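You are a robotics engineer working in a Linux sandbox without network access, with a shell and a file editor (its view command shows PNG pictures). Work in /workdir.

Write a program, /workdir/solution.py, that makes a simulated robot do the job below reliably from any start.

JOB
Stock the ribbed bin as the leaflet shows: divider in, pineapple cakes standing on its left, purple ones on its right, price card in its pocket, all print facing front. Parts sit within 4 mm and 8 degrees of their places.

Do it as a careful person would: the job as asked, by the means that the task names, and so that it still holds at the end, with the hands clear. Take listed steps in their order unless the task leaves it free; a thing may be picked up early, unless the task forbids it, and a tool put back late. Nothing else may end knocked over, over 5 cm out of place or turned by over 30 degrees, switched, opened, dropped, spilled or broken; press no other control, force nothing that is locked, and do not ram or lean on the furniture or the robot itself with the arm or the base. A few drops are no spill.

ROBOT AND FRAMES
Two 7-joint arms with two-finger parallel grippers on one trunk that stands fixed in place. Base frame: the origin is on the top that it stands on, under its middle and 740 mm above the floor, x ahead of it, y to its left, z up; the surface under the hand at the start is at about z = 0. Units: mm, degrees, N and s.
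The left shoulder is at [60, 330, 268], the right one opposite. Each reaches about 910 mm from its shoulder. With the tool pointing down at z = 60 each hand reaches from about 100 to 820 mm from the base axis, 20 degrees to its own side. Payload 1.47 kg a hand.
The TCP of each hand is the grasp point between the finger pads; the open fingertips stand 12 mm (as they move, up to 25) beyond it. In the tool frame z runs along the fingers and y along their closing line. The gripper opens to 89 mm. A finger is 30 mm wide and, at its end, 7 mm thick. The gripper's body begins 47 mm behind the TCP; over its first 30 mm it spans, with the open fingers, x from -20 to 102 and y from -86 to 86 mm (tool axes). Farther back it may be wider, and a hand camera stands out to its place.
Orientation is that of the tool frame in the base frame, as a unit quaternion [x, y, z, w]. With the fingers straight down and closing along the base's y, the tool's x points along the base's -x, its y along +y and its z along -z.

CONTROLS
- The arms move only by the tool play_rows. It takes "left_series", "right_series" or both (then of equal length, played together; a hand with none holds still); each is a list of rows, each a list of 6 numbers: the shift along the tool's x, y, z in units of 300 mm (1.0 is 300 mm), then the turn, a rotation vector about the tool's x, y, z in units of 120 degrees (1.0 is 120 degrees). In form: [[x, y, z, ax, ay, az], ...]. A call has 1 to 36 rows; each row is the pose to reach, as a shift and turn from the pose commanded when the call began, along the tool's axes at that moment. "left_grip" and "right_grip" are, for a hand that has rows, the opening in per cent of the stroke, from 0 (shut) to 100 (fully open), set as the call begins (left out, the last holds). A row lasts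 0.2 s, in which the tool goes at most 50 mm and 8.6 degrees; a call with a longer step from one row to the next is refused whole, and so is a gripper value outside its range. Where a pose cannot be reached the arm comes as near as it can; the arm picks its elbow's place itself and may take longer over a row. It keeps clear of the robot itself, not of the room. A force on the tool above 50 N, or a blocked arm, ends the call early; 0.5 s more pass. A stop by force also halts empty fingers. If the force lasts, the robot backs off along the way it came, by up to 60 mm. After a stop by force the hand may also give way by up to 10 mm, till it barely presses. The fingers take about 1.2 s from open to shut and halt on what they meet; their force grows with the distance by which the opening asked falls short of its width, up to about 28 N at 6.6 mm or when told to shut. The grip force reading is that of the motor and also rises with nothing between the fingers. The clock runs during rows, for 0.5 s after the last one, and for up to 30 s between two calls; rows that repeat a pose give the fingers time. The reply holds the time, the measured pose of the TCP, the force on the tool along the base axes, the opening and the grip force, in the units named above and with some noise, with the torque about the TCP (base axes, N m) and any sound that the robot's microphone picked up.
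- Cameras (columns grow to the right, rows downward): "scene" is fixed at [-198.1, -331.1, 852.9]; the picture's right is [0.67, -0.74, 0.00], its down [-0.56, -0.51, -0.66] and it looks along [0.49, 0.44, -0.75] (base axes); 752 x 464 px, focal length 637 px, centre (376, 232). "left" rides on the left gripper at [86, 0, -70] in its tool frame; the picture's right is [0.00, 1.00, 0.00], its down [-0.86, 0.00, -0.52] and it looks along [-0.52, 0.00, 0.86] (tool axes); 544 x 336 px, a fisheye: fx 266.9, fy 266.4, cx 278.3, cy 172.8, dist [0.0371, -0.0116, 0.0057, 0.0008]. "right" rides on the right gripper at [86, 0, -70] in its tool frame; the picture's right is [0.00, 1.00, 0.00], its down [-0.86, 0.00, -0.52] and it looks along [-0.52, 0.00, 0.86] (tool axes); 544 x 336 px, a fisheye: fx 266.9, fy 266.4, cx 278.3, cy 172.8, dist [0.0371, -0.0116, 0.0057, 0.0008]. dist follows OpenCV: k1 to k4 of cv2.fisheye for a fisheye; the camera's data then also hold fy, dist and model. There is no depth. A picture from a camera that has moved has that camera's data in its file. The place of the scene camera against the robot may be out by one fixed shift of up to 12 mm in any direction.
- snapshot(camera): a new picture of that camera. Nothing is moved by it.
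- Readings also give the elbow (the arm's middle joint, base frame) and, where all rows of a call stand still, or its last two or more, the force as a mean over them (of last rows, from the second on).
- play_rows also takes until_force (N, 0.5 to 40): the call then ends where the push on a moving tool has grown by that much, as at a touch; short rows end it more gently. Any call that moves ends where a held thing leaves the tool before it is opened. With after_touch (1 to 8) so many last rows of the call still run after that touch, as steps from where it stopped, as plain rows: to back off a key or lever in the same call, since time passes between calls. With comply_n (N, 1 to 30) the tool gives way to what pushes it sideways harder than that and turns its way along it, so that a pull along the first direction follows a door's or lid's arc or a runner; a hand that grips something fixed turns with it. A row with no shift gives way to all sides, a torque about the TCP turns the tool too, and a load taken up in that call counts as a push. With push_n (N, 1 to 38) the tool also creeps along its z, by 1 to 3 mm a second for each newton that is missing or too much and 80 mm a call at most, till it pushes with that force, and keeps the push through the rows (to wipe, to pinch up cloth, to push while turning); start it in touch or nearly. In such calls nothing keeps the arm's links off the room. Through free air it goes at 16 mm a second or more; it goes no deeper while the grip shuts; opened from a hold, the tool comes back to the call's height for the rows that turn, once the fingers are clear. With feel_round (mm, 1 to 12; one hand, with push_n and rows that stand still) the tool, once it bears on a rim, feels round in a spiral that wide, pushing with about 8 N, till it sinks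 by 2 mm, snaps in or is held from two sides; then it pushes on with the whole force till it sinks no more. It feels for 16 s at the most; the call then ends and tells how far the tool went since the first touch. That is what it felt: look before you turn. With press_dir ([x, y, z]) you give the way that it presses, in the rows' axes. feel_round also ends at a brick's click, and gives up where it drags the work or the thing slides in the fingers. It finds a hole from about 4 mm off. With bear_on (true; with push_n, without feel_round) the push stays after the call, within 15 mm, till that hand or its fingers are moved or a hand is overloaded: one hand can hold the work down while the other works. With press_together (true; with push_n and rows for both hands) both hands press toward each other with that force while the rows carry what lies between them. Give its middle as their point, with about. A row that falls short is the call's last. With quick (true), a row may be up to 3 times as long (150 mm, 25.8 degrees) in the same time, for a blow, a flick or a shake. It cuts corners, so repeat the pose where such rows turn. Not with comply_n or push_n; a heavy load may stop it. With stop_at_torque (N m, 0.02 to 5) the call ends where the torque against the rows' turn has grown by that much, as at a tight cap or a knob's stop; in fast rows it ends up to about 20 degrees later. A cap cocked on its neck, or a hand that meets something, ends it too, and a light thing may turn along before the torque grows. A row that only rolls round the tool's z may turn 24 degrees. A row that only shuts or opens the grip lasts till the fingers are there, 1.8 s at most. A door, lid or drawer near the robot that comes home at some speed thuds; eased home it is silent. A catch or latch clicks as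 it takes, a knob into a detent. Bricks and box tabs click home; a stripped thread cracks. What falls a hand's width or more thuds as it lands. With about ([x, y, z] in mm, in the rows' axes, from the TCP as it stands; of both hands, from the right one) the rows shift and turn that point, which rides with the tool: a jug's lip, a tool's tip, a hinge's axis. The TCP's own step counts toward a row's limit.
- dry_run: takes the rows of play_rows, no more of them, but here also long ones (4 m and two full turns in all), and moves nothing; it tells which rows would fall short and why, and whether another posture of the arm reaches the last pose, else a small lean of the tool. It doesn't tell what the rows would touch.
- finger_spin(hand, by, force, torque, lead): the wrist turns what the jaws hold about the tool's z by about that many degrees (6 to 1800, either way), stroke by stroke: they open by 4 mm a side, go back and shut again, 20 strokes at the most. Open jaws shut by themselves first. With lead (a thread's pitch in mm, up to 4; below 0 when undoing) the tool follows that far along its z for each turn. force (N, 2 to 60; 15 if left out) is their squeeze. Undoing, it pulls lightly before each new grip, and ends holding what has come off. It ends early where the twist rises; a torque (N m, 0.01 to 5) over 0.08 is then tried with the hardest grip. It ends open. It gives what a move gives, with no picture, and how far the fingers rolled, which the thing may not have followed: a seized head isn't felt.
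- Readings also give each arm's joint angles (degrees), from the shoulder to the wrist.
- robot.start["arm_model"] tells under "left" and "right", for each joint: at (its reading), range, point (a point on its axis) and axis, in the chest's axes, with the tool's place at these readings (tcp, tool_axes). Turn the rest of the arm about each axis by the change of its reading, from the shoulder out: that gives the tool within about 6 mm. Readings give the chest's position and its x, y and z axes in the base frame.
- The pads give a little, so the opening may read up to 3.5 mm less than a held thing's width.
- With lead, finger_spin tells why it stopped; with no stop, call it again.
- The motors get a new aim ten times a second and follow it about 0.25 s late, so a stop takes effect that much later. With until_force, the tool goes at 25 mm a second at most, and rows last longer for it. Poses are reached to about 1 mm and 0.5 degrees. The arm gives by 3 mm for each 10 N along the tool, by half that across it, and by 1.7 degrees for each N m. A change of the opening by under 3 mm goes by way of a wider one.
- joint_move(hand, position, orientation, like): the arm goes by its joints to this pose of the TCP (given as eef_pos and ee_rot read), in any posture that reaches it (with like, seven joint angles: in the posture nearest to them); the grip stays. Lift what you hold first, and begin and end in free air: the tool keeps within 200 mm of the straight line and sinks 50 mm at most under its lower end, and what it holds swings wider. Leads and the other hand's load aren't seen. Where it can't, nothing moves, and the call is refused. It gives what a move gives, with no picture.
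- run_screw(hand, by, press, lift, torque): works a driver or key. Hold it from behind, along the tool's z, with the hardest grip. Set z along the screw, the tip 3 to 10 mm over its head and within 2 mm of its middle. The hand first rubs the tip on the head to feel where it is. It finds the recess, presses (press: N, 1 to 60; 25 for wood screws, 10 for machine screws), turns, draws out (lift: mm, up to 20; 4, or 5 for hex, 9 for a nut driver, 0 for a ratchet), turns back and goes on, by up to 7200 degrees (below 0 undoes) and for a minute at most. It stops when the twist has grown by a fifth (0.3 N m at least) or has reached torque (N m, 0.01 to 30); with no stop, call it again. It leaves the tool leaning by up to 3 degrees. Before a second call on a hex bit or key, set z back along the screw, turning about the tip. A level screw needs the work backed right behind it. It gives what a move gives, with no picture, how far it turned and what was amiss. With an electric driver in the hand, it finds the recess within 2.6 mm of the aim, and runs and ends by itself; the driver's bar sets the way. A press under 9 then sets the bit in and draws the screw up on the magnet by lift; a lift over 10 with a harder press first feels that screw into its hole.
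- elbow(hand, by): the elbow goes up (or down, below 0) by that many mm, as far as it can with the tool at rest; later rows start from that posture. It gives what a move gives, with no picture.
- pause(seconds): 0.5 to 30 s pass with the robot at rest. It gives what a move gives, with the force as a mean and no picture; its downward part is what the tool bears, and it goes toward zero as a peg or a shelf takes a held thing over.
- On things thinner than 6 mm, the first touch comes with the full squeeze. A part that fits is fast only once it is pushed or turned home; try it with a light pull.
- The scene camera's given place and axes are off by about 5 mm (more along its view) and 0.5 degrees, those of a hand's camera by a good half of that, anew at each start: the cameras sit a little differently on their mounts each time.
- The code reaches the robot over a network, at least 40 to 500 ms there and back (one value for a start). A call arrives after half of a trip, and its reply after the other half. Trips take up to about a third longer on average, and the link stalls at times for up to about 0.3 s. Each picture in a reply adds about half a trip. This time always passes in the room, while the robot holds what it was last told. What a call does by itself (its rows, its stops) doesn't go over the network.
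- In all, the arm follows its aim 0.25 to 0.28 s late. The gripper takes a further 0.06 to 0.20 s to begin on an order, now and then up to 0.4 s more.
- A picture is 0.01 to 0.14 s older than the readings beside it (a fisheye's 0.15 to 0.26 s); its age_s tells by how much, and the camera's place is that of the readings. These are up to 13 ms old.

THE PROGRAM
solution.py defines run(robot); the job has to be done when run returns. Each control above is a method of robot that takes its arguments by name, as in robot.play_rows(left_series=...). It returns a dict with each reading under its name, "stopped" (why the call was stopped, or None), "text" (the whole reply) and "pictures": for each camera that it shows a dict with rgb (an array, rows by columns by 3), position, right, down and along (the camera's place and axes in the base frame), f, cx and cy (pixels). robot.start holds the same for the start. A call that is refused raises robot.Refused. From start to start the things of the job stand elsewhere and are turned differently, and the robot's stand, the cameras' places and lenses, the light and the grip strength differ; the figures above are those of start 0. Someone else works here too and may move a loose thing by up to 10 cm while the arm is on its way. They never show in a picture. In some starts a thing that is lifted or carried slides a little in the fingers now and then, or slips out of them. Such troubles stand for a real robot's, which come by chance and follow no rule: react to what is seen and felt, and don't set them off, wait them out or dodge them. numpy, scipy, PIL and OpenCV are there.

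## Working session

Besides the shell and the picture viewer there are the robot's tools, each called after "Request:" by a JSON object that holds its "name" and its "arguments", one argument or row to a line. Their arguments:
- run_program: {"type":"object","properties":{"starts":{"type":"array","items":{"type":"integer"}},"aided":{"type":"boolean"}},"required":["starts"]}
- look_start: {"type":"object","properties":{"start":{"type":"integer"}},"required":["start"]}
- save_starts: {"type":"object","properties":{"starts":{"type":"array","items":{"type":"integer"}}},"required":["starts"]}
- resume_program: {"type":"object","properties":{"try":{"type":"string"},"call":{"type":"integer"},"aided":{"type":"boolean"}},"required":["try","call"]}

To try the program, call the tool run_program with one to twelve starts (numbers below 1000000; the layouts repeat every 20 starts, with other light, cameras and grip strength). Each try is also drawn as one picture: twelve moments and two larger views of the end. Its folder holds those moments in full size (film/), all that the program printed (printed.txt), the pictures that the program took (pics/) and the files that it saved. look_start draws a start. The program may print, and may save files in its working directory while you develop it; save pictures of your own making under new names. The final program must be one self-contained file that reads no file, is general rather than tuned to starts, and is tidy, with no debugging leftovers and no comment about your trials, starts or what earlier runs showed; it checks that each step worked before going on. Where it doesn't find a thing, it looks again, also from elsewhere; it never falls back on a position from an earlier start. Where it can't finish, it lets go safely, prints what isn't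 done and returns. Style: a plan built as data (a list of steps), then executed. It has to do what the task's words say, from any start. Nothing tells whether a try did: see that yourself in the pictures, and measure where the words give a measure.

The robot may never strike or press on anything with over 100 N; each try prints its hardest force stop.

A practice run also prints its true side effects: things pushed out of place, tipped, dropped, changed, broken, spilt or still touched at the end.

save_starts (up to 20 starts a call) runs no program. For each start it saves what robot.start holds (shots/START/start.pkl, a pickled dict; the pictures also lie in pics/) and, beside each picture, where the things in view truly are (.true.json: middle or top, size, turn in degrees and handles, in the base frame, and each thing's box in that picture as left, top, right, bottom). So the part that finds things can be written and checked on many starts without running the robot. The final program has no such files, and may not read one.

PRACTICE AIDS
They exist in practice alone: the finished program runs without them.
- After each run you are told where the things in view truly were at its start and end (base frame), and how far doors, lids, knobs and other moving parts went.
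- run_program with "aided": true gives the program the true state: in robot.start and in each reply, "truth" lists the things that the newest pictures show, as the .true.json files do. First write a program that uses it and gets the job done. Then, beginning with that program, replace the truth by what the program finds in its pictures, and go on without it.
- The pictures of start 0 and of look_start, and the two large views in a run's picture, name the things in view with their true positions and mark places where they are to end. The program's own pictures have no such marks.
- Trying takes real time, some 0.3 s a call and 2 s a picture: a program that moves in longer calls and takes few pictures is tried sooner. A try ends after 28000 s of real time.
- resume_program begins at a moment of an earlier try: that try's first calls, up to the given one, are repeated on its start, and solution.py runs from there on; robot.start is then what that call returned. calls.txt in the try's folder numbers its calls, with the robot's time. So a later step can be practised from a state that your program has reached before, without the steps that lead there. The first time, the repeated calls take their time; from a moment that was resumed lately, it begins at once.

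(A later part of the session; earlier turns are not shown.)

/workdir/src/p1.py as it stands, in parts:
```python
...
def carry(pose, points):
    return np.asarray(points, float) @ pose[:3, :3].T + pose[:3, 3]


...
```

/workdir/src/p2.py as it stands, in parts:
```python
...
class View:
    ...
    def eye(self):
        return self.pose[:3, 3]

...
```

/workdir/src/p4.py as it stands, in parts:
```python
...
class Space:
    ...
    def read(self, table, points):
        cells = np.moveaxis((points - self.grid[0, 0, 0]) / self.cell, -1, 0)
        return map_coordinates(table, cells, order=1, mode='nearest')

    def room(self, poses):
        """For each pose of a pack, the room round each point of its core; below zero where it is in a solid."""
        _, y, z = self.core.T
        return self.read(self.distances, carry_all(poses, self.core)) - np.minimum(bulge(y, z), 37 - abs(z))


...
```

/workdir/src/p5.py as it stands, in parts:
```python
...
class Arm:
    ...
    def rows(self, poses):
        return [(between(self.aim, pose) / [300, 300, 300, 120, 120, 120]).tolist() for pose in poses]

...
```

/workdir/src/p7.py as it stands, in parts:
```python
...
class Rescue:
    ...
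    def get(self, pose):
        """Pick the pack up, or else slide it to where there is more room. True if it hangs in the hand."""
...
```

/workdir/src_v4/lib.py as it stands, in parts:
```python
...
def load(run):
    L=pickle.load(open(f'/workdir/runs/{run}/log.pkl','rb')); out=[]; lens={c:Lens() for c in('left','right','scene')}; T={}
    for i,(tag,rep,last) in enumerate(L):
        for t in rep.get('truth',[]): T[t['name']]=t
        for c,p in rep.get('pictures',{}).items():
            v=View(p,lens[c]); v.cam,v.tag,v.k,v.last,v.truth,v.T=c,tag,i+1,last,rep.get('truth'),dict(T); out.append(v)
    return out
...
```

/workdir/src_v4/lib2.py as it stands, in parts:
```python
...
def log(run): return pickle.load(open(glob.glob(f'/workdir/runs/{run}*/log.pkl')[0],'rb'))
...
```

```bash
cd /workdir/src; cat > /tmp/a.py <<'E'
import pickle,glob,collections
for f in sorted(glob.glob('/workdir/runs/*/log.pkl')):
    try: L=pickle.load(open(f,'rb'))
    except Exception as e: print(f,e); continue
    for k,e in enumerate(L):
        r=e[-1]
        if not isinstance(r,dict): continue
        for l in r.get('text','').split('\n'):
            if 'leant' in l or 'struck' in l or 'rammed' in l or 'blocked' in l: print(f.split('/')[-2],k,e[1] if len(e)==4 else '',l[:100])
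E
python /tmp/a.py
```

```text
009_start118 34  the left forearm leant on something, up to 9 N
009_start118 35  the left forearm leant on something, up to 9 N
009_start118 36  the left forearm leant on something, up to 9 N
009_start118 37  the left forearm leant on something, up to 9 N
009_start118 38  the left forearm leant on something, up to 23 N
009_start118 56  the left forearm leant on something, up to 4 N
019_start0 76 move the right wrist leant on something, up to 35 N
019_start0 76 move stopped in row 8 (right hand): the arm was blocked (hand on something outside); the commanded pose i
019_start0 77 grip.move the right wrist leant on something, up to 8 N
019_start0 78 move the right wrist leant on something, up to 45 N
019_start0 78 move stopped in row 2 (right hand): the arm was blocked (hand on something outside); the commanded pose i
019_start0 79 rise.move the right wrist leant on something, up to 7 N
019_start0 80 g.pick.travel the right wrist leant on something, up to 7 N
019_start0 184 travel the right forearm leant on something, up to 46 N
019_start0 184 travel stopped (right hand): the arm was blocked (forearm on something outside); the commanded pose is now 
019_start0 185 grip.move the right forearm leant on something, up to 14 N
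019_start0 186 travel the right forearm leant on something, up to 52 N
019_start0 186 travel stopped (right hand): the arm was blocked (forearm on something outside); the commanded pose is now 
019_start0 187 grip.move the right forearm leant on something, up to 10 N
019_start0 188 travel the right forearm leant on something, up to 51 N
019_start0 188 travel stopped (right hand): the arm was blocked (forearm on something outside); the commanded pose is now 
019_start0 189 grip.move the right forearm leant on something, up to 9 N
019_start0 192 grip.move the right forearm leant on something, up to 9 N
019_start0 193 travel the right forearm leant on something, up to 10 N
032_start701 3 look_from.travel the right forearm leant on something, up to 18 N
032_start701 3 look_from.travel stopped (right hand): the arm was blocked; the commanded pose is now the measured one
```

View /workdir/runs/033_start701/pics/000_scene.png

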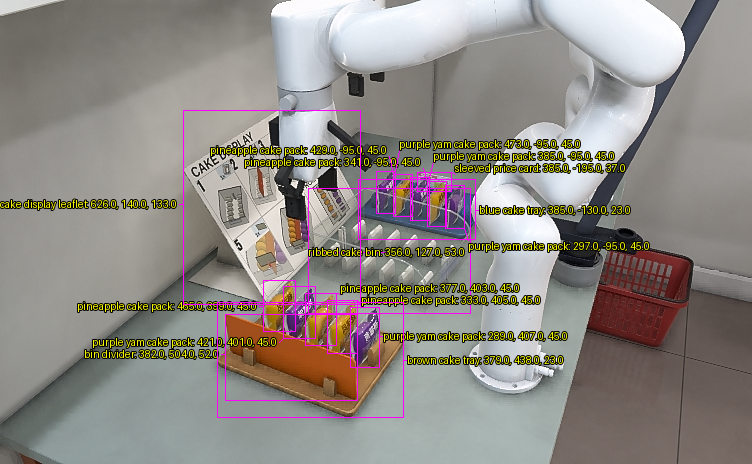

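View /workdir/runs/032_start701/film.png

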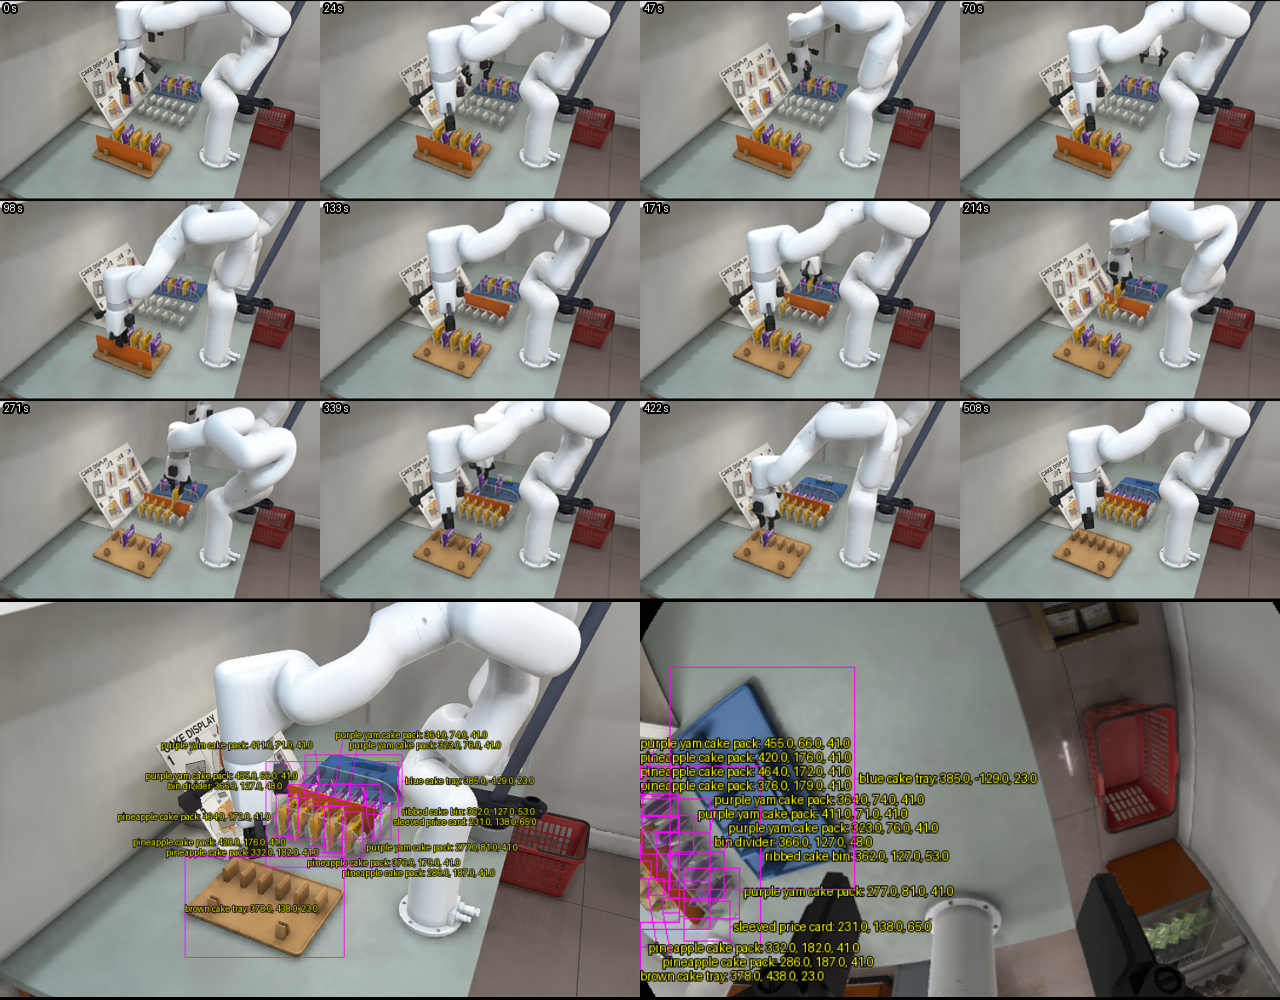

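```bash
cd /workdir/src; cat > /tmp/a.py <<'E'
import pickle,glob,collections,numpy as np
from scipy.spatial.transform import Rotation
for run,ks in (('009_start118',[32,33,34,35,38,39,55,56]),('019_start0',[75,76,78,183,184,186,188,193]),('032_start701',[2,3])):
    L=pickle.load(open(f'/workdir/runs/{run}/log.pkl','rb'))
    for k in ks:
        r=L[k][-1]
        if 'left_eef_pos' not in r: print(k,'-'); continue
        print(run,k,[l for l in r['text'].split('\n') if 'leant' in l])
        for h in('left','right'):
            R=Rotation.from_quat(r[h+'_ee_rot']).as_matrix(); p=np.array(r[h+'_eef_pos'])
            print('    ',h,'tcp',p,'wrist',(p-250*R[:,2]).round(),'elbow',r[h+'_elbow'],r[h+'_joint angles'])
print(L[0][-1]['arm_model'])
E
python /tmp/a.py; python - <<'E'
import json,glob
for s in range(20):
    j=json.load(open(f'/workdir/shots/{s}/pics/000_scene.json')); print(s,j['position'],j['along'])
E
```

```text
009_start118 32 []
     left tcp [328.9 150.9 229.4] wrist [314. 111. 476.] elbow [345.9, 366.1, 186.9] [166.5, -113.9, -35.6, 129.7, -71.5, 155.9, -175.6]
     right tcp [429.4 -94.  143.9] wrist [427. -24. 384.] elbow [63.6, -184.7, 528.8] [-70.3, -25.1, 103.6, 122.2, 11.8, 60.8, 115.7]
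009_start118 33 []
     left tcp [326.4 153.2 230.2] wrist [305. 119. 477.] elbow [344.3, 371.5, 184.6] [166.2, -114.6, -34.6, 131.9, -72.0, 155.9, -177.1]
     right tcp [302.   32.1 200.9] wrist [283. -31. 442.] elbow [15.5, -322.1, 563.2] [22.6, -16.2, 31.1, 140.4, 20.6, 40.8, -27.3]
009_start118 34 ['the left forearm leant on something, up to 9 N']
     left tcp [317.  155.8 233.1] wrist [278. 132. 479.] elbow [340.8, 371.5, 181.8] [166.6, -115.8, -32.4, 136.8, -72.6, 156.1, -177.1]
     right tcp [306.6  38.1 200. ] wrist [325. -44. 435.] elbow [37.2, -315.6, 567.4] [26.0, -11.6, 23.7, 137.0, 29.1, 45.1, -55.7]
009_start118 35 ['the left forearm leant on something, up to 9 N']
     left tcp [317.  155.8 233.1] wrist [278. 132. 479.] elbow [340.8, 371.5, 181.8] [166.6, -115.8, -32.4, 136.8, -72.6, 156.1, -177.1]
     right tcp [306.6  38.1 200. ] wrist [325. -44. 435.] elbow [37.2, -315.6, 567.4] [26.0, -11.6, 23.7, 137.0, 29.1, 45.1, -55.7]
009_start118 38 ['the left forearm leant on something, up to 23 N']
     left tcp [304.6 159.7 236.1] wrist [238. 149. 477.] elbow [337.0, 366.2, 177.2] [167.2, -117.0, -29.6, 143.9, -73.8, 156.7, -177.3]
     right tcp [300.6  48.7 200.5] wrist [333. -38. 433.] elbow [52.8, -314.1, 566.8] [27.6, -9.6, 22.2, 135.1, 31.1, 47.1, -69.8]
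009_start118 39 []
     left tcp [304.2 159.8 236.4] wrist [238. 148. 477.] elbow [341.8, 363.7, 178.2] [167.4, -116.8, -29.6, 143.6, -73.5, 156.9, -176.6]
     right tcp [301.6  49.1 199.9] wrist [328. -38. 433.] elbow [48.2, -313.7, 564.5] [27.8, -10.1, 22.5, 135.9, 31.0, 45.4, -69.8]
009_start118 55 []
     left tcp [294.9 163.2 236.9] wrist [206. 164. 471.] elbow [339.9, 368.9, 171.3] [167.1, -118.0, -27.5, 150.0, -74.9, 156.7, -177.8]
     right tcp [325.7  63.5 202.6] wrist [357. -22. 435.] elbow [71.7, -296.9, 562.2] [19.4, -4.4, 29.3, 129.4, 29.0, 47.5, -71.0]
009_start118 56 ['the left forearm leant on something, up to 4 N']
     left tcp [293.2 163.2 237.4] wrist [202. 162. 470.] elbow [339.0, 371.0, 177.7] [166.7, -117.0, -28.3, 149.9, -74.4, 156.4, -176.7]
     right tcp [326.6  62.8 202.2] wrist [358. -25. 434.] elbow [69.6, -296.0, 563.2] [18.8, -4.7, 29.7, 129.9, 30.0, 47.0, -72.2]
019_start0 75 []
     left tcp [309.9 560.1 269.8] wrist [310. 561. 520.] elbow [-2.0, 273.0, 551.1] [-42.2, -26.8, -0.4, 135.5, 0.0, 71.4, -2.7]
     right tcp [ 449.2 -349.1  199.4] wrist [ 449. -349.  449.] elbow [43.5, -342.4, 562.5] [7.0, -13.6, -9.4, 135.9, -2.6, 57.5, -90.9]
019_start0 76 ['the right wrist leant on something, up to 35 N']
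     left tcp [309.9 560.1 269.9] wrist [310. 561. 520.] elbow [-2.0, 273.0, 551.1] [-42.2, -26.8, -0.4, 135.5, 0.0, 71.3, -2.7]
     right tcp [ 464.1 -348.8  159.1] wrist [ 609. -350.  363.] elbow [219.1, -321.6, 523.4] [6.0, 21.3, -9.3, 101.3, 1.5, 92.9, -94.3]
019_start0 78 ['the right wrist leant on something, up to 45 N']
     left tcp [309.9 560.2 269.9] wrist [310. 561. 520.] elbow [-2.0, 273.0, 551.1] [-42.2, -26.8, -0.4, 135.5, 0.0, 71.4, -2.7]
     right tcp [ 461.2 -348.6  162. ] wrist [ 609. -350.  364.] elbow [219.1, -321.6, 523.4] [5.9, 21.3, -9.2, 101.0, 1.5, 94.1, -94.3]
183 -
019_start0 184 ['the right forearm leant on something, up to 46 N']
     left tcp [373.2   6.5 336.1] wrist [373. 183. 513.] elbow [39.5, 424.6, 549.0] [63.6, -27.6, -27.0, 136.9, 33.6, 44.3, -163.4]
     right tcp [432.2 -80.2 413.2] wrist [ 486. -248.  591.] elbow [70.7, -342.8, 565.6] [31.5, -9.2, -18.1, 106.4, 41.8, 87.1, 4.4]
019_start0 186 ['the right forearm leant on something, up to 52 N']
     left tcp [373.2   6.3 336.1] wrist [373. 183. 513.] elbow [39.5, 424.6, 549.0] [63.6, -27.6, -27.0, 136.9, 33.7, 44.2, -163.4]
     right tcp [431.2 -80.7 413.1] wrist [ 485. -248.  591.] elbow [70.7, -342.8, 565.6] [31.5, -9.2, -18.1, 106.5, 41.7, 87.3, 4.7]
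019_start0 188 ['the right forearm leant on something, up to 51 N']
     left tcp [373.2   6.4 336.1] wrist [373. 183. 513.] elbow [39.5, 424.6, 549.0] [63.6, -27.6, -27.0, 136.9, 33.7, 44.2, -163.4]
     right tcp [430.7 -80.6 412.7] wrist [ 485. -247.  591.] elbow [70.7, -342.8, 565.6] [31.5, -9.2, -18.1, 106.5, 41.6, 87.4, 5.0]
019_start0 193 ['the right forearm leant on something, up to 10 N']
     left tcp [373.    6.1 336.1] wrist [373. 183. 513.] elbow [41.8, 426.0, 548.8] [63.6, -27.6, -27.0, 136.8, 33.7, 44.3, -163.4]
     right tcp [ 400.4 -250.2  329.7] wrist [ 400. -250.  580.] elbow [-17.3, -349.2, 553.4] [12.8, -25.2, 0.3, 124.6, 0.1, 80.6, 12.9]
032_start701 2 []
     left tcp [309.9 559.8 270.1] wrist [310. 560. 520.] elbow [-4.1, 273.3, 551.0] [-42.0, -26.9, -0.5, 135.6, -0.3, 71.4, -2.3]
     right tcp [462.5  20.2 355. ] wrist [462.  20. 605.] elbow [152.7, -261.8, 545.8] [33.5, 11.8, 8.8, 81.6, -1.8, 86.7, -137.8]
032_start701 3 ['the right forearm leant on something, up to 18 N']
     left tcp [310.1 559.7 270.3] wrist [311. 560. 520.] elbow [-4.1, 273.3, 551.0] [-42.0, -26.9, -0.5, 135.5, -0.3, 71.4, -2.3]
     right tcp [436.1 -20.1 366.7] wrist [409. -16. 615.] elbow [94.2, -299.1, 561.0] [34.1, -1.4, 7.5, 96.8, -4.6, 80.5, -100.8]
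{'left': {'at': [-37.29, -32.96, 15.14, 131.63, 8.29, 80.51, 154.12], 'range': [[-175.0, 175.0], [-116.0, 118.0], [-175.0, 175.0], [-3.0, 181.0], [-175.0, 175.0], [-95.0, 178.0], [-175.0, 175.0]], 'point': [[60.0, 330.0, 0.0], [60.0, 330.0, 0.0], [-66.8, 233.4, 245.9], [-24.7, 248.3, 273.5], [295.5, 391.2, 292.6], [295.5, 391.2, 292.6], [363.9, 424.4, 195.6]], 'axis': [[0.0, 0.0, -1.0], [-0.6059, 0.7955, 0.0], [0.4328, 0.3296, -0.8391], [-0.4106, 0.9007, 0.1421], [-0.8874, -0.4305, 0.1648], [-0.4365, 0.8997, -0.0001], [-0.0001, 0.0, 1.0]], 'slides': [False, False, False, False, False, False, False], 'tcp': [363.9, 424.4, 45.8], 'tool_axes': [[-1.0, 0.0, -0.0001], [0.0, 1.0, 0.0], [0.0001, 0.0, -1.0]]}, 'right': {'at': [33.51, 11.82, 8.8, 81.57, -1.8, 86.73, -137.77], 'range': [[-175.0, 175.0], [-116.0, 118.0], [-175.0, 175.0], [-3.0, 181.0], [-175.0, 175.0], [-95.0, 178.0], [-175.0, 175.0]], 'point': [[60.0, -330.0, 0.0], [60.0, -330.0, 0.0], [110.1, -296.9, 286.8], [148.0, -262.1, 276.2], [406.1, -31.2, 334.1], [406.1, -31.2, 334.1], [462.3, 19.9, 237.1]], 'axis': [[0.0, 0.0, 1.0], [-0.552, 0.8338, 0.0], [0.1708, 0.1131, 0.9788], [-0.6704, 0.7413, 0.0314], [0.7393, 0.671, -0.0568], [-0.6721, 0.7405, 0.0], [0.0001, 0.0, -1.0]], 'slides': [False, False, False, False, False, False, False], 'tcp': [462.4, 19.9, 87.3], 'tool_axes': [[-1.0, 0.0, -0.0001], [0.0, 1.0, 0.0], [0.0001, 0.0, -1.0]]}}
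0 [-198.1, -331.1, 852.9] [0.4876, 0.4438, -0.7519]
1 [106.9, 37.9, 1038.9] [0.2109, 0.0875, -0.9736]
2 [80.6, -209.4, 1006.8] [0.1828, 0.2237, -0.9574]
3 [-142.4, -58.9, 1383.3] [0.2969, 0.163, -0.9409]
4 [75.1, 814.4, 694.7] [0.2806, -0.7004, -0.6563]
5 [-330.1, 974.9, 1448.9] [0.3537, -0.4791, -0.8033]
6 [-18.7, -327.3, 823.3] [0.4247, 0.5197, -0.7414]
7 [-84.2, 340.0, 1312.3] [0.326, -0.1951, -0.925]
8 [-26.8, 829.0, 662.1] [0.4426, -0.6474, -0.6204]
9 [0.6, 163.0, 1022.0] [0.2841, 0.0264, -0.9584]
10 [-46.4, -117.4, 1008.0] [0.2635, 0.2995, -0.917]
11 [-264.1, -415.8, 758.5] [0.5222, 0.5571, -0.6458]
12 [9.9, 66.6, 1030.2] [0.2694, 0.0315, -0.9625]
13 [-150.6, 938.6, 786.9] [0.4592, -0.6883, -0.5616]
14 [-225.0, -137.2, 949.4] [0.4227, 0.3073, -0.8526]
15 [-105.9, -167.9, 902.3] [0.4247, 0.3787, -0.8223]
16 [77.5, 238.5, 1029.8] [0.2641, -0.1291, -0.9558]
17 [-194.5, 1019.5, 928.9] [0.4804, -0.6003, -0.6394]
18 [23.9, 707.6, 796.8] [0.3662, -0.4967, -0.7869]
19 [47.3, 159.5, 1037.4] [0.1693, -0.1227, -0.9779]
```

```bash
cd /workdir/src; cat > /tmp/a.py <<'E'
import cv2,numpy as np
ims=[cv2.imread(f'/workdir/shots/{s}/pics/000_scene.png') for s in (1,3,5,7,13,17)]
for im,s in zip(ims,(1,3,5,7,13,17)): cv2.putText(im,str(s),(5,25),0,1,(0,0,255),2)
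ims=[cv2.resize(i,(752,464)) for i in ims]
cv2.imwrite('/workdir/v/room.png',np.vstack([np.hstack(ims[i:i+2]) for i in (0,2,4)]))
E
python /tmp/a.py
```

```text
(no output)
```

View /workdir/v/room.png

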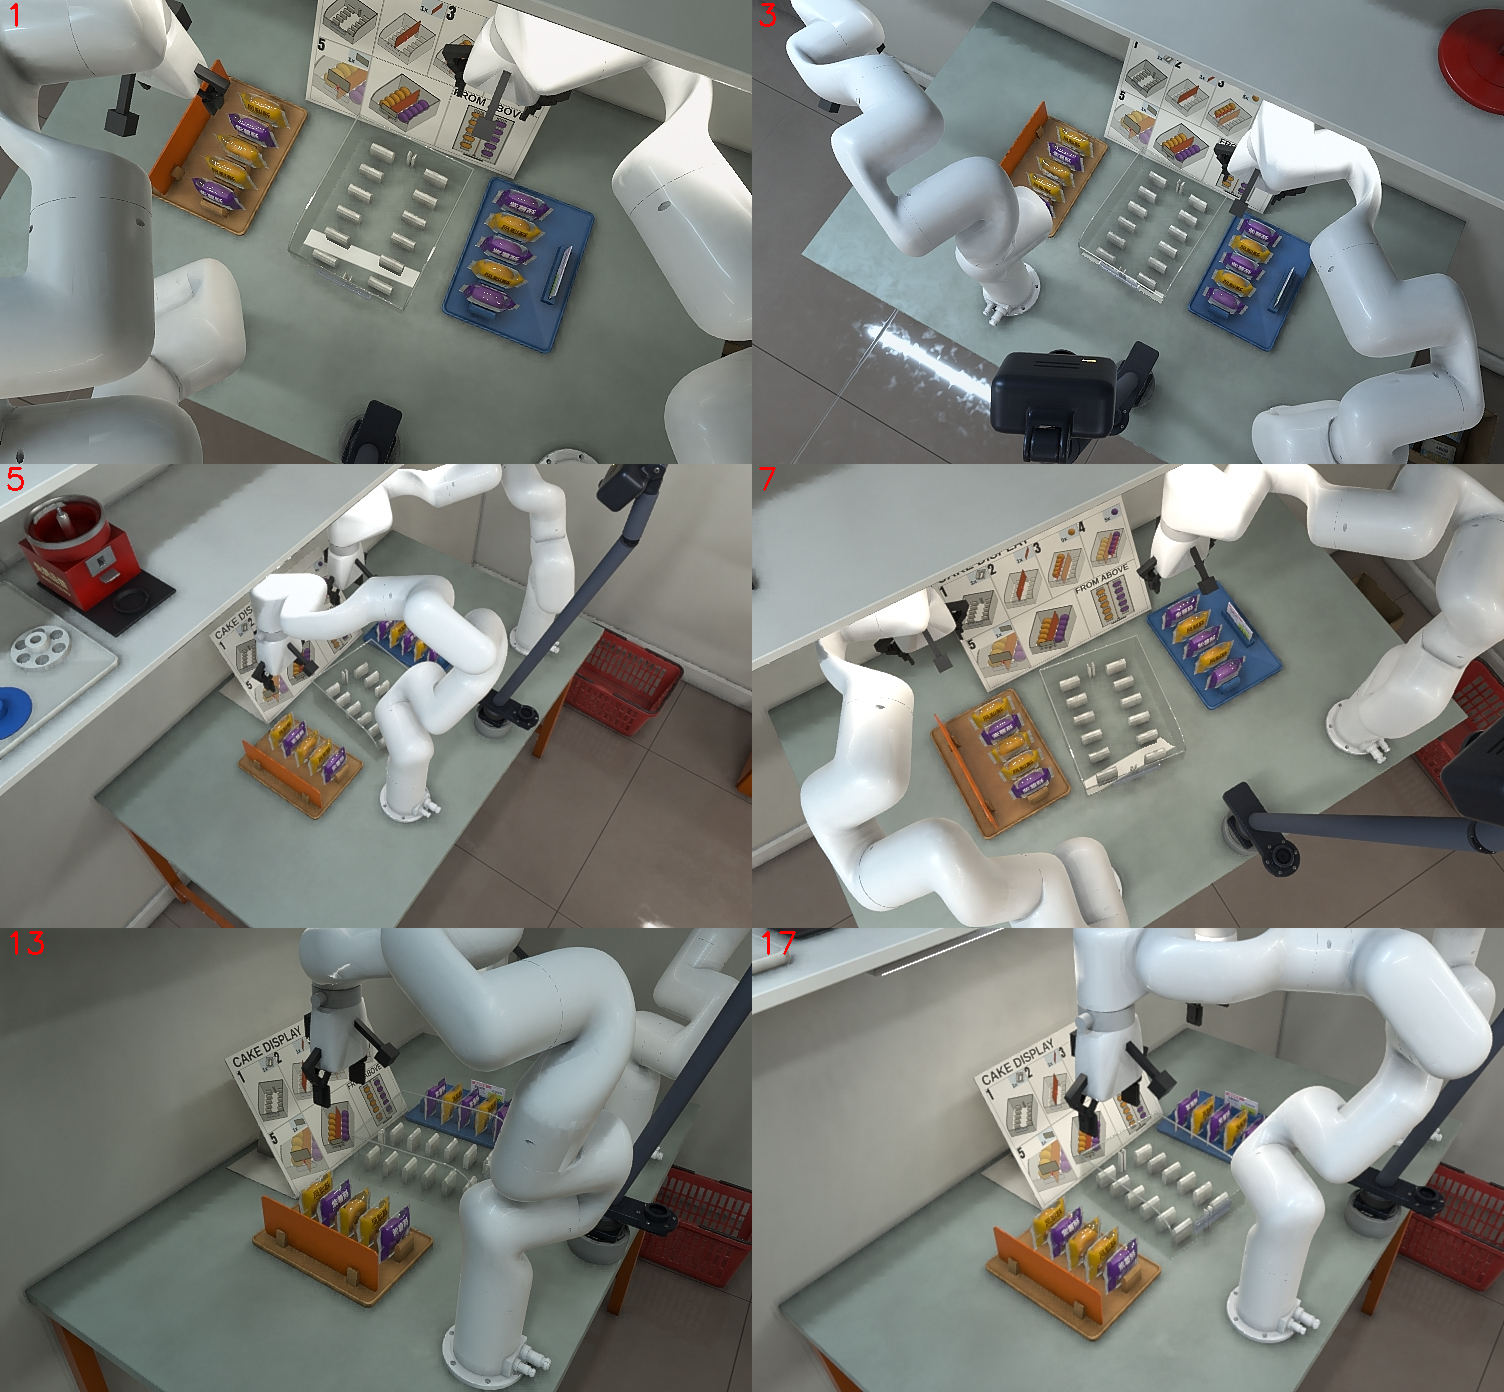

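```bash
cd /workdir/src; cat > /tmp/a.py <<'E'
import cv2,numpy as np,json,pickle
for s in range(20):
    st=pickle.load(open(f'/workdir/shots/{s}/start.pkl','rb'))
    T=json.load(open(f'/workdir/shots/{s}/pics/000_scene.true.json'))
    T=T if isinstance(T,list) else T.get('things',T)
    g=lambda n:[np.round(t.get('centre')).tolist() for t in T if n in t['name']]
    print(s,st['left_eef_pos'],st['right_eef_pos'],'leaf',g('leaflet'),'blue',g('blue'),'brown',g('brown'),'bin',g('ribbed'),st['pictures']['scene']['rgb'].shape)
ims=[cv2.imread(f'/workdir/shots/{s}/pics/000_scene.png') for s in (5,17)]
cv2.imwrite('/workdir/v/room.png',np.vstack([cv2.resize(i,None,fx=2,fy=2,interpolation=cv2.INTER_CUBIC)[:h] for i,h in zip(ims,(800,400))]))
E
python /tmp/a.py
```

```text
0 [247.9, 683.7, 319.1] [462.1, -30.9, 300.0] leaf [[526.0, 90.0, 133.0]] blue [[285.0, -180.0, 23.0]] brown [] bin [[260.0, 111.0, 53.0]] (464, 752, 3)
1 [350.3, 408.6, 325.8] [522.9, 22.6, 279.6] leaf [[626.0, 140.0, 133.0]] blue [[385.0, -130.0, 23.0]] brown [[379.0, 438.0, 23.0]] bin [[356.0, 127.0, 53.0]] (464, 752, 3)
2 [351.0, 173.4, 330.9] [409.3, -215.8, 263.5] leaf [[626.0, -10.0, 133.0]] blue [[385.0, -280.0, 23.0]] brown [[377.0, 251.0, 23.0]] bin [[359.0, 5.0, 53.0]] (464, 752, 3)
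3 [230.5, 692.6, 291.2] [389.7, -37.8, 312.4] leaf [[582.0, 125.0, 133.0]] blue [[335.0, -130.0, 23.0]] brown [[335.0, 410.0, 23.0]] bin [[317.0, 119.0, 53.0]] (464, 752, 3)
4 [420.3, 438.0, 324.9] [506.6, -35.4, 324.3] leaf [[626.0, 140.0, 133.0]] blue [[375.0, -129.0, 23.0]] brown [[374.0, 427.0, 23.0]] bin [[351.0, 138.0, 53.0]] (464, 752, 3)
5 [400.4, 353.5, 283.0] [461.5, 36.6, 263.1] leaf [[582.0, 154.0, 133.0]] blue [[335.0, -130.0, 23.0]] brown [[335.0, 410.0, 23.0]] bin [[284.0, 152.0, 53.0]] (464, 752, 3)
6 [422.8, 481.6, 294.4] [570.0, -55.5, 261.8] leaf [[634.0, 130.0, 133.0]] blue [[378.0, -125.0, 23.0]] brown [[377.0, 420.0, 23.0]] bin [[347.0, 150.0, 53.0]] (464, 752, 3)
7 [553.3, 358.8, 262.7] [452.0, -98.6, 262.8] leaf [[631.0, 101.0, 133.0]] blue [[385.0, -180.0, 23.0]] brown [[385.0, 360.0, 23.0]] bin [[333.0, 115.0, 53.0]] (464, 752, 3)
8 [383.8, 513.4, 313.6] [462.8, -2.6, 295.7] leaf [[626.0, 190.0, 133.0]] blue [[385.0, -80.0, 23.0]] brown [[374.0, 463.0, 23.0]] bin [[331.0, 164.0, 53.0]] (464, 752, 3)
9 [393.4, 469.2, 363.1] [388.7, 45.8, 292.9] leaf [[576.0, 190.0, 133.0]] blue [[335.0, -80.0, 23.0]] brown [[325.0, 462.0, 23.0]] bin [[294.0, 181.0, 53.0]] (464, 752, 3)
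10 [456.6, 449.6, 285.7] [462.7, -10.8, 287.7] leaf [[530.0, 79.0, 133.0]] blue [[285.0, -180.0, 23.0]] brown [[276.0, 393.0, 23.0]] bin [[262.0, 82.0, 53.0]] (464, 752, 3)
11 [404.3, 225.3, 307.0] [440.4, -142.8, 281.3] leaf [[526.0, 40.0, 133.0]] blue [[285.0, -230.0, 23.0]] brown [[285.0, 310.0, 23.0]] bin [[230.0, 38.0, 53.0]] (464, 752, 3)
12 [344.3, 309.5, 342.3] [460.0, -52.7, 273.1] leaf [[576.0, 90.0, 133.0]] blue [[335.0, -180.0, 23.0]] brown [[335.0, 360.0, 23.0]] bin [[314.0, 105.0, 53.0]] (464, 752, 3)
13 [422.4, 189.0, 278.2] [349.0, -177.3, 331.3] leaf [[626.0, -10.0, 133.0]] blue [[385.0, -280.0, 23.0]] brown [[380.0, 252.0, 23.0]] bin [[359.0, -42.0, 53.0]] (464, 752, 3)
14 [73.1, 730.2, 274.3] [391.4, 12.1, 321.1] leaf [[530.0, 118.0, 133.0]] blue [[285.0, -130.0, 23.0]] brown [] bin [[258.0, 164.0, 53.0]] (464, 752, 3)
15 [371.3, 446.9, 309.5] [385.4, 68.8, 347.7] leaf [[576.0, 190.0, 133.0]] blue [[335.0, -80.0, 23.0]] brown [[335.0, 460.0, 23.0]] bin [[279.0, 190.0, 53.0]] (464, 752, 3)
16 [410.1, 342.1, 317.3] [391.4, -15.5, 361.4] leaf [[626.0, 140.0, 133.0]] blue [[385.0, -130.0, 23.0]] brown [[381.0, 420.0, 23.0]] bin [[359.0, 145.0, 53.0]] (464, 752, 3)
17 [314.4, 422.0, 369.8] [390.5, 32.0, 358.3] leaf [[632.0, 170.0, 133.0]] blue [[385.0, -80.0, 23.0]] brown [[385.0, 460.0, 23.0]] bin [[363.0, 202.0, 53.0]] (464, 752, 3)
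18 [426.9, 493.4, 285.4] [461.8, 33.9, 265.0] leaf [[626.0, 140.0, 133.0]] blue [[385.0, -130.0, 23.0]] brown [[380.0, 421.0, 23.0]] bin [[338.0, 152.0, 53.0]] (464, 752, 3)
19 [438.7, 246.3, 303.9] [439.4, -145.9, 275.4] leaf [[576.0, -10.0, 133.0]] blue [[335.0, -280.0, 23.0]] brown [[332.0, 291.0, 23.0]] bin [[300.0, 2.0, 53.0]] (464, 752, 3)
```

View /workdir/v/room.png

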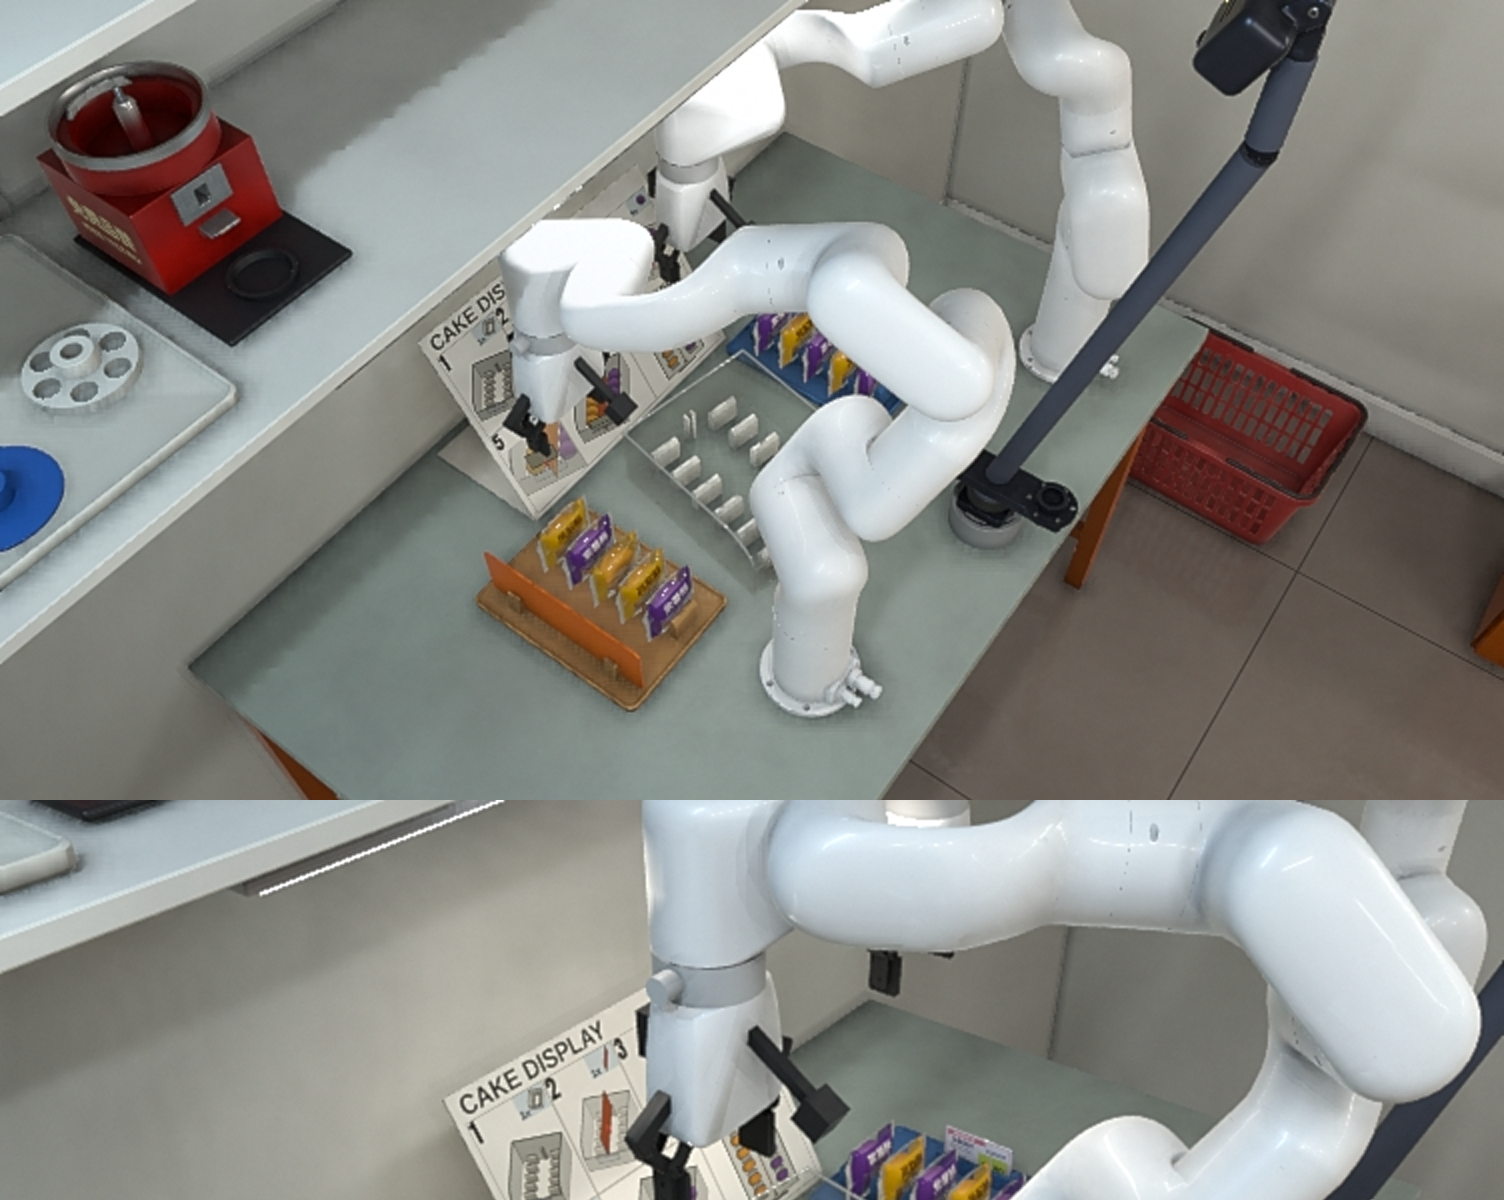

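```bash
cd /workdir/src; cat > /tmp/a.py <<'E'
import cv2,numpy as np,json,pickle
from scipy.optimize import least_squares
pts={5:[(0,332),(400,2.5)],17:[(0,86),(120,42)],7:[(0,184),(433,0)],3:[(366,0),(752,198)],1:[(530,0),(752,85)]}
tx={5:335,17:385,7:385,3:335,1:385}
rays=[]
for s,P in pts.items():
    j=json.load(open(f'/workdir/shots/{s}/pics/000_scene.json'))
    for u,v in P:
        d=np.array(j['along'])+np.array(j['right'])*(u-j['cx'])/j['f']+np.array(j['down'])*(v-j['cy'])/j['f']
        o=np.array(j['position'])-[tx[s],0,0]; rays.append((o[[0,2]],d[[0,2]]/np.linalg.norm(d[[0,2]])))
f=lambda p:[np.cross(d,p-o) for o,d in rays]
r=least_squares(f,[100,650]); print('front lower edge x-tray, z',r.x,np.round(r.fun))
E
python /tmp/a.py 2>&1 | grep -v -i deprec
cat > /workdir/src/shelf.py <<'E'
exec(open('/workdir/src/lib2.py').read())
def fk(m,q):
    T=np.eye(4); out=[]
    for p,a,q0,qq in zip(m['point'],m['axis'],m['at'],q):
        out.append(carry(T,p)); R=np.eye(4); R[:3,:3]=Rotation.from_rotvec(np.array(a)/np.linalg.norm(a)*(qq-q0),degrees=True).as_matrix(); R[:3,3]=p-R[:3,:3]@p; T=T@R
    out.append(carry(T,m['tcp'])); return np.array(out)+[0,0,268]
for d in sorted(glob.glob(f'/workdir/runs/{sys.argv[1]}*/log.pkl')):
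    L=pickle.load(open(d,'rb')); M=L[0][-1]['arm_model']; last=L[0][-1]; rows=[]
    for k,(name,tag,kw,r) in enumerate(L):
        if 'left_eef_pos' not in r: continue
        if name in('joint_move','play_rows'):
            h=kw.get('hand') or ('left' if 'left_series' in kw else 'right')
            q0,q1=np.array(last[h+'_joint angles']),np.array(r[h+'_joint angles'])
            P=np.array([fk(M[h],q0+(q1-q0)*s) for s in np.linspace(0,1,15 if name=='joint_move' else 2)])
            top=P[:,4:7,2].max(1); i=top.argmax(); rows.append((round(top[i]),k,tag,h[0],P[i,4].round().tolist(),round(P[0,4,2]),round(P[-1,4,2])))
        last=r
    print(d.split('/')[-2]); [print('   ',r) for r in sorted(rows,reverse=True)[:int(sys.argv[2])]]
E
python shelf.py 032 5
```

```text
  f=lambda p:[np.cross(d,p-o) for o,d in rays]
front lower edge x-tray, z [ 12.54533589 661.44180564] [ 12.  12.  -2.  -1. -15.   9. -25.   1.   2.   6.]
032_start700
    (618, 3, 'look_from.travel', 'r', [363.0, -209.0, 618.0], 615, 490)
    (527, 2, 'use.travel', 'l', [369.0, 438.0, 527.0], 527, 516)
    (527, 1, 'use.rise.move', 'l', [369.0, 438.0, 527.0], 527, 527)
    (518, 26, 'look_from.travel', 'l', [239.0, 469.0, 518.0], 516, 485)
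    (517, 308, 'withdraw.rise.move', 'l', [254.0, 509.0, 517.0], 517, 517)
032_start701
    (607, 4, 'locate.look_from.travel', 'r', [354.0, -68.0, 607.0], 607, 472)
    (607, 3, 'look_from.travel', 'r', [361.0, -62.0, 607.0], 602, 607)
    (561, 2, 'use.travel', 'l', [295.0, 391.0, 561.0], 561, 517)
    (561, 1, 'use.rise.move', 'l', [295.0, 391.0, 561.0], 561, 561)
    (525, 120, 'hover.use.travel', 'r', [380.0, -355.0, 525.0], 431, 517)
032_start702
    (552, 2, 'use.travel', 'l', [312.0, 183.0, 552.0], 552, 517)
    (552, 1, 'use.rise.move', 'l', [312.0, 183.0, 552.0], 552, 552)
    (535, 3, 'look_from.travel', 'r', [379.0, -195.0, 535.0], 535, 491)
    (519, 26, 'look_from.travel', 'l', [244.0, 483.0, 519.0], 517, 485)
    (517, 354, 'withdraw.rise.move', 'l', [254.0, 508.0, 517.0], 517, 517)
032_start703
    (582, 2, 'use.travel', 'l', [288.0, 339.0, 582.0], 582, 517)
    (582, 1, 'use.rise.move', 'l', [288.0, 339.0, 582.0], 582, 582)
    (571, 3, 'look_from.travel', 'r', [346.0, -104.0, 571.0], 563, 490)
    (520, 109, 'hover.use.travel', 'r', [352.0, -380.0, 520.0], 431, 517)
    (519, 284, 'withdraw.travel', 'r', [344.0, -382.0, 519.0], 447, 517)
032_start704
    (579, 3, 'look_from.travel', 'r', [345.0, -97.0, 579.0], 569, 490)
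    (540, 2, 'use.travel', 'l', [339.0, 394.0, 540.0], 537, 517)
    (537, 1, 'use.rise.move', 'l', [365.0, 340.0, 537.0], 537, 537)
    (526, 109, 'hover.use.travel', 'r', [381.0, -357.0, 526.0], 433, 517)
    (522, 290, 'withdraw.travel', 'r', [371.0, -361.0, 522.0], 446, 516)
032_start705
    (562, 3, 'look_from.travel', 'r', [294.0, -83.0, 562.0], 552, 491)
    (521, 106, 'hover.use.travel', 'r', [376.0, -346.0, 521.0], 432, 517)
    (520, 2, 'use.travel', 'l', [290.0, 479.0, 520.0], 514, 517)
    (518, 26, 'look_from.travel', 'l', [239.0, 469.0, 518.0], 516, 485)
    (517, 341, 'withdraw.travel', 'l', [254.0, 510.0, 517.0], 447, 517)
032_start706
    (580, 3, 'look_from.travel', 'r', [334.0, -83.0, 580.0], 580, 490)
    (533, 2, 'use.travel', 'l', [337.0, 419.0, 533.0], 533, 517)
    (533, 1, 'use.rise.move', 'l', [337.0, 419.0, 533.0], 533, 533)
    (528, 112, 'hover.use.travel', 'r', [409.0, -320.0, 528.0], 432, 517)
    (527, 293, 'withdraw.travel', 'r', [398.0, -329.0, 527.0], 446, 517)
032_start707
    (575, 2, 'use.travel', 'l', [318.0, 340.0, 575.0], 575, 516)
    (575, 1, 'use.rise.move', 'l', [318.0, 340.0, 575.0], 575, 575)
    (560, 3, 'look_from.travel', 'r', [329.0, -111.0, 560.0], 547, 490)
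    (520, 112, 'hover.use.travel', 'r', [350.0, -382.0, 520.0], 431, 517)
    (519, 318, 'withdraw.travel', 'r', [345.0, -384.0, 519.0], 447, 517)
032_start708
    (564, 3, 'look_from.travel', 'r', [313.0, -103.0, 564.0], 548, 491)
    (542, 2, 'use.travel', 'l', [329.0, 461.0, 542.0], 542, 516)
    (542, 1, 'use.rise.move', 'l', [329.0, 461.0, 542.0], 542, 542)
    (528, 148, 'hover.use.travel', 'r', [409.0, -319.0, 528.0], 430, 517)
    (524, 323, 'withdraw.travel', 'r', [375.0, -357.0, 524.0], 447, 517)
032_start709
    (575, 3, 'look_from.travel', 'r', [337.0, -79.0, 575.0], 556, 491)
    (571, 2, 'use.travel', 'l', [311.0, 476.0, 571.0], 571, 517)
    (571, 1, 'use.rise.move', 'l', [311.0, 476.0, 571.0], 571, 571)
    (530, 179, 'hover.use.travel', 'l', [244.0, 425.0, 530.0], 432, 517)
    (529, 109, 'hover.use.travel', 'r', [410.0, -306.0, 529.0], 432, 517)
```

```bash
cd /workdir/src; python shelf.py 02[1-9] 40 2>&1 | awk '/start/{n=$0} /\(/{ if ($0 !~ /, [1-4], /) print n, $0}' | sort -t'(' -k2 -n -r | awk '{k=$4; if(!(k in s)){s[k]=1; print}}' | head -14
```

```text
027_start646     (568, 524, 'stand_up.inspect.look_from.travel', 'r', [254.0, -221.0, 568.0], 568, 378)
027_start646     (568, 522, 'stand_up.inspect.look_from.look.move', 'r', [254.0, -221.0, 568.0], 568, 568)
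024_start413     (568, 604, 'g.stand_up.g.inspect.look_from.travel', 'l', [255.0, 221.0, 568.0], 568, 379)
024_start413     (568, 602, 'g.stand_up.g.inspect.look_from.look.move', 'l', [254.0, 220.0, 568.0], 568, 568)
026_start628     (556, 139, 'study.locate.look_from.travel', 'l', [289.0, 104.0, 556.0], 501, 472)
023_start517     (542, 106, 'use.travel', 'r', [430.0, -316.0, 542.0], 431, 516)
023_start517     (534, 288, 'withdraw.travel', 'r', [411.0, -327.0, 534.0], 447, 517)
027_start649     (530, 214, '_hover.hover.use.travel', 'l', [235.0, 402.0, 530.0], 433, 517)
024_start411     (524, 144, 'study.use.travel', 'r', [380.0, -341.0, 524.0], 432, 517)
021_start410     (524, 210, 'g.take.travel', 'l', [369.0, 424.0, 524.0], 517, 444)
022_start413     (522, 241, 'g.stand_up.g.hand_over.travel', 'l', [276.0, 375.0, 522.0], 517, 517)
027_start646     (519, 26, 'look_from.travel', 'l', [239.0, 470.0, 519.0], 517, 485)
027_start649     (518, 336, '_hover.hover.review.study.use.travel', 'l', [286.0, 494.0, 518.0], 431, 517)
027_start649     (518, 215, '_hover.hover.travel', 'r', [299.0, -423.0, 518.0], 518, 432)
```

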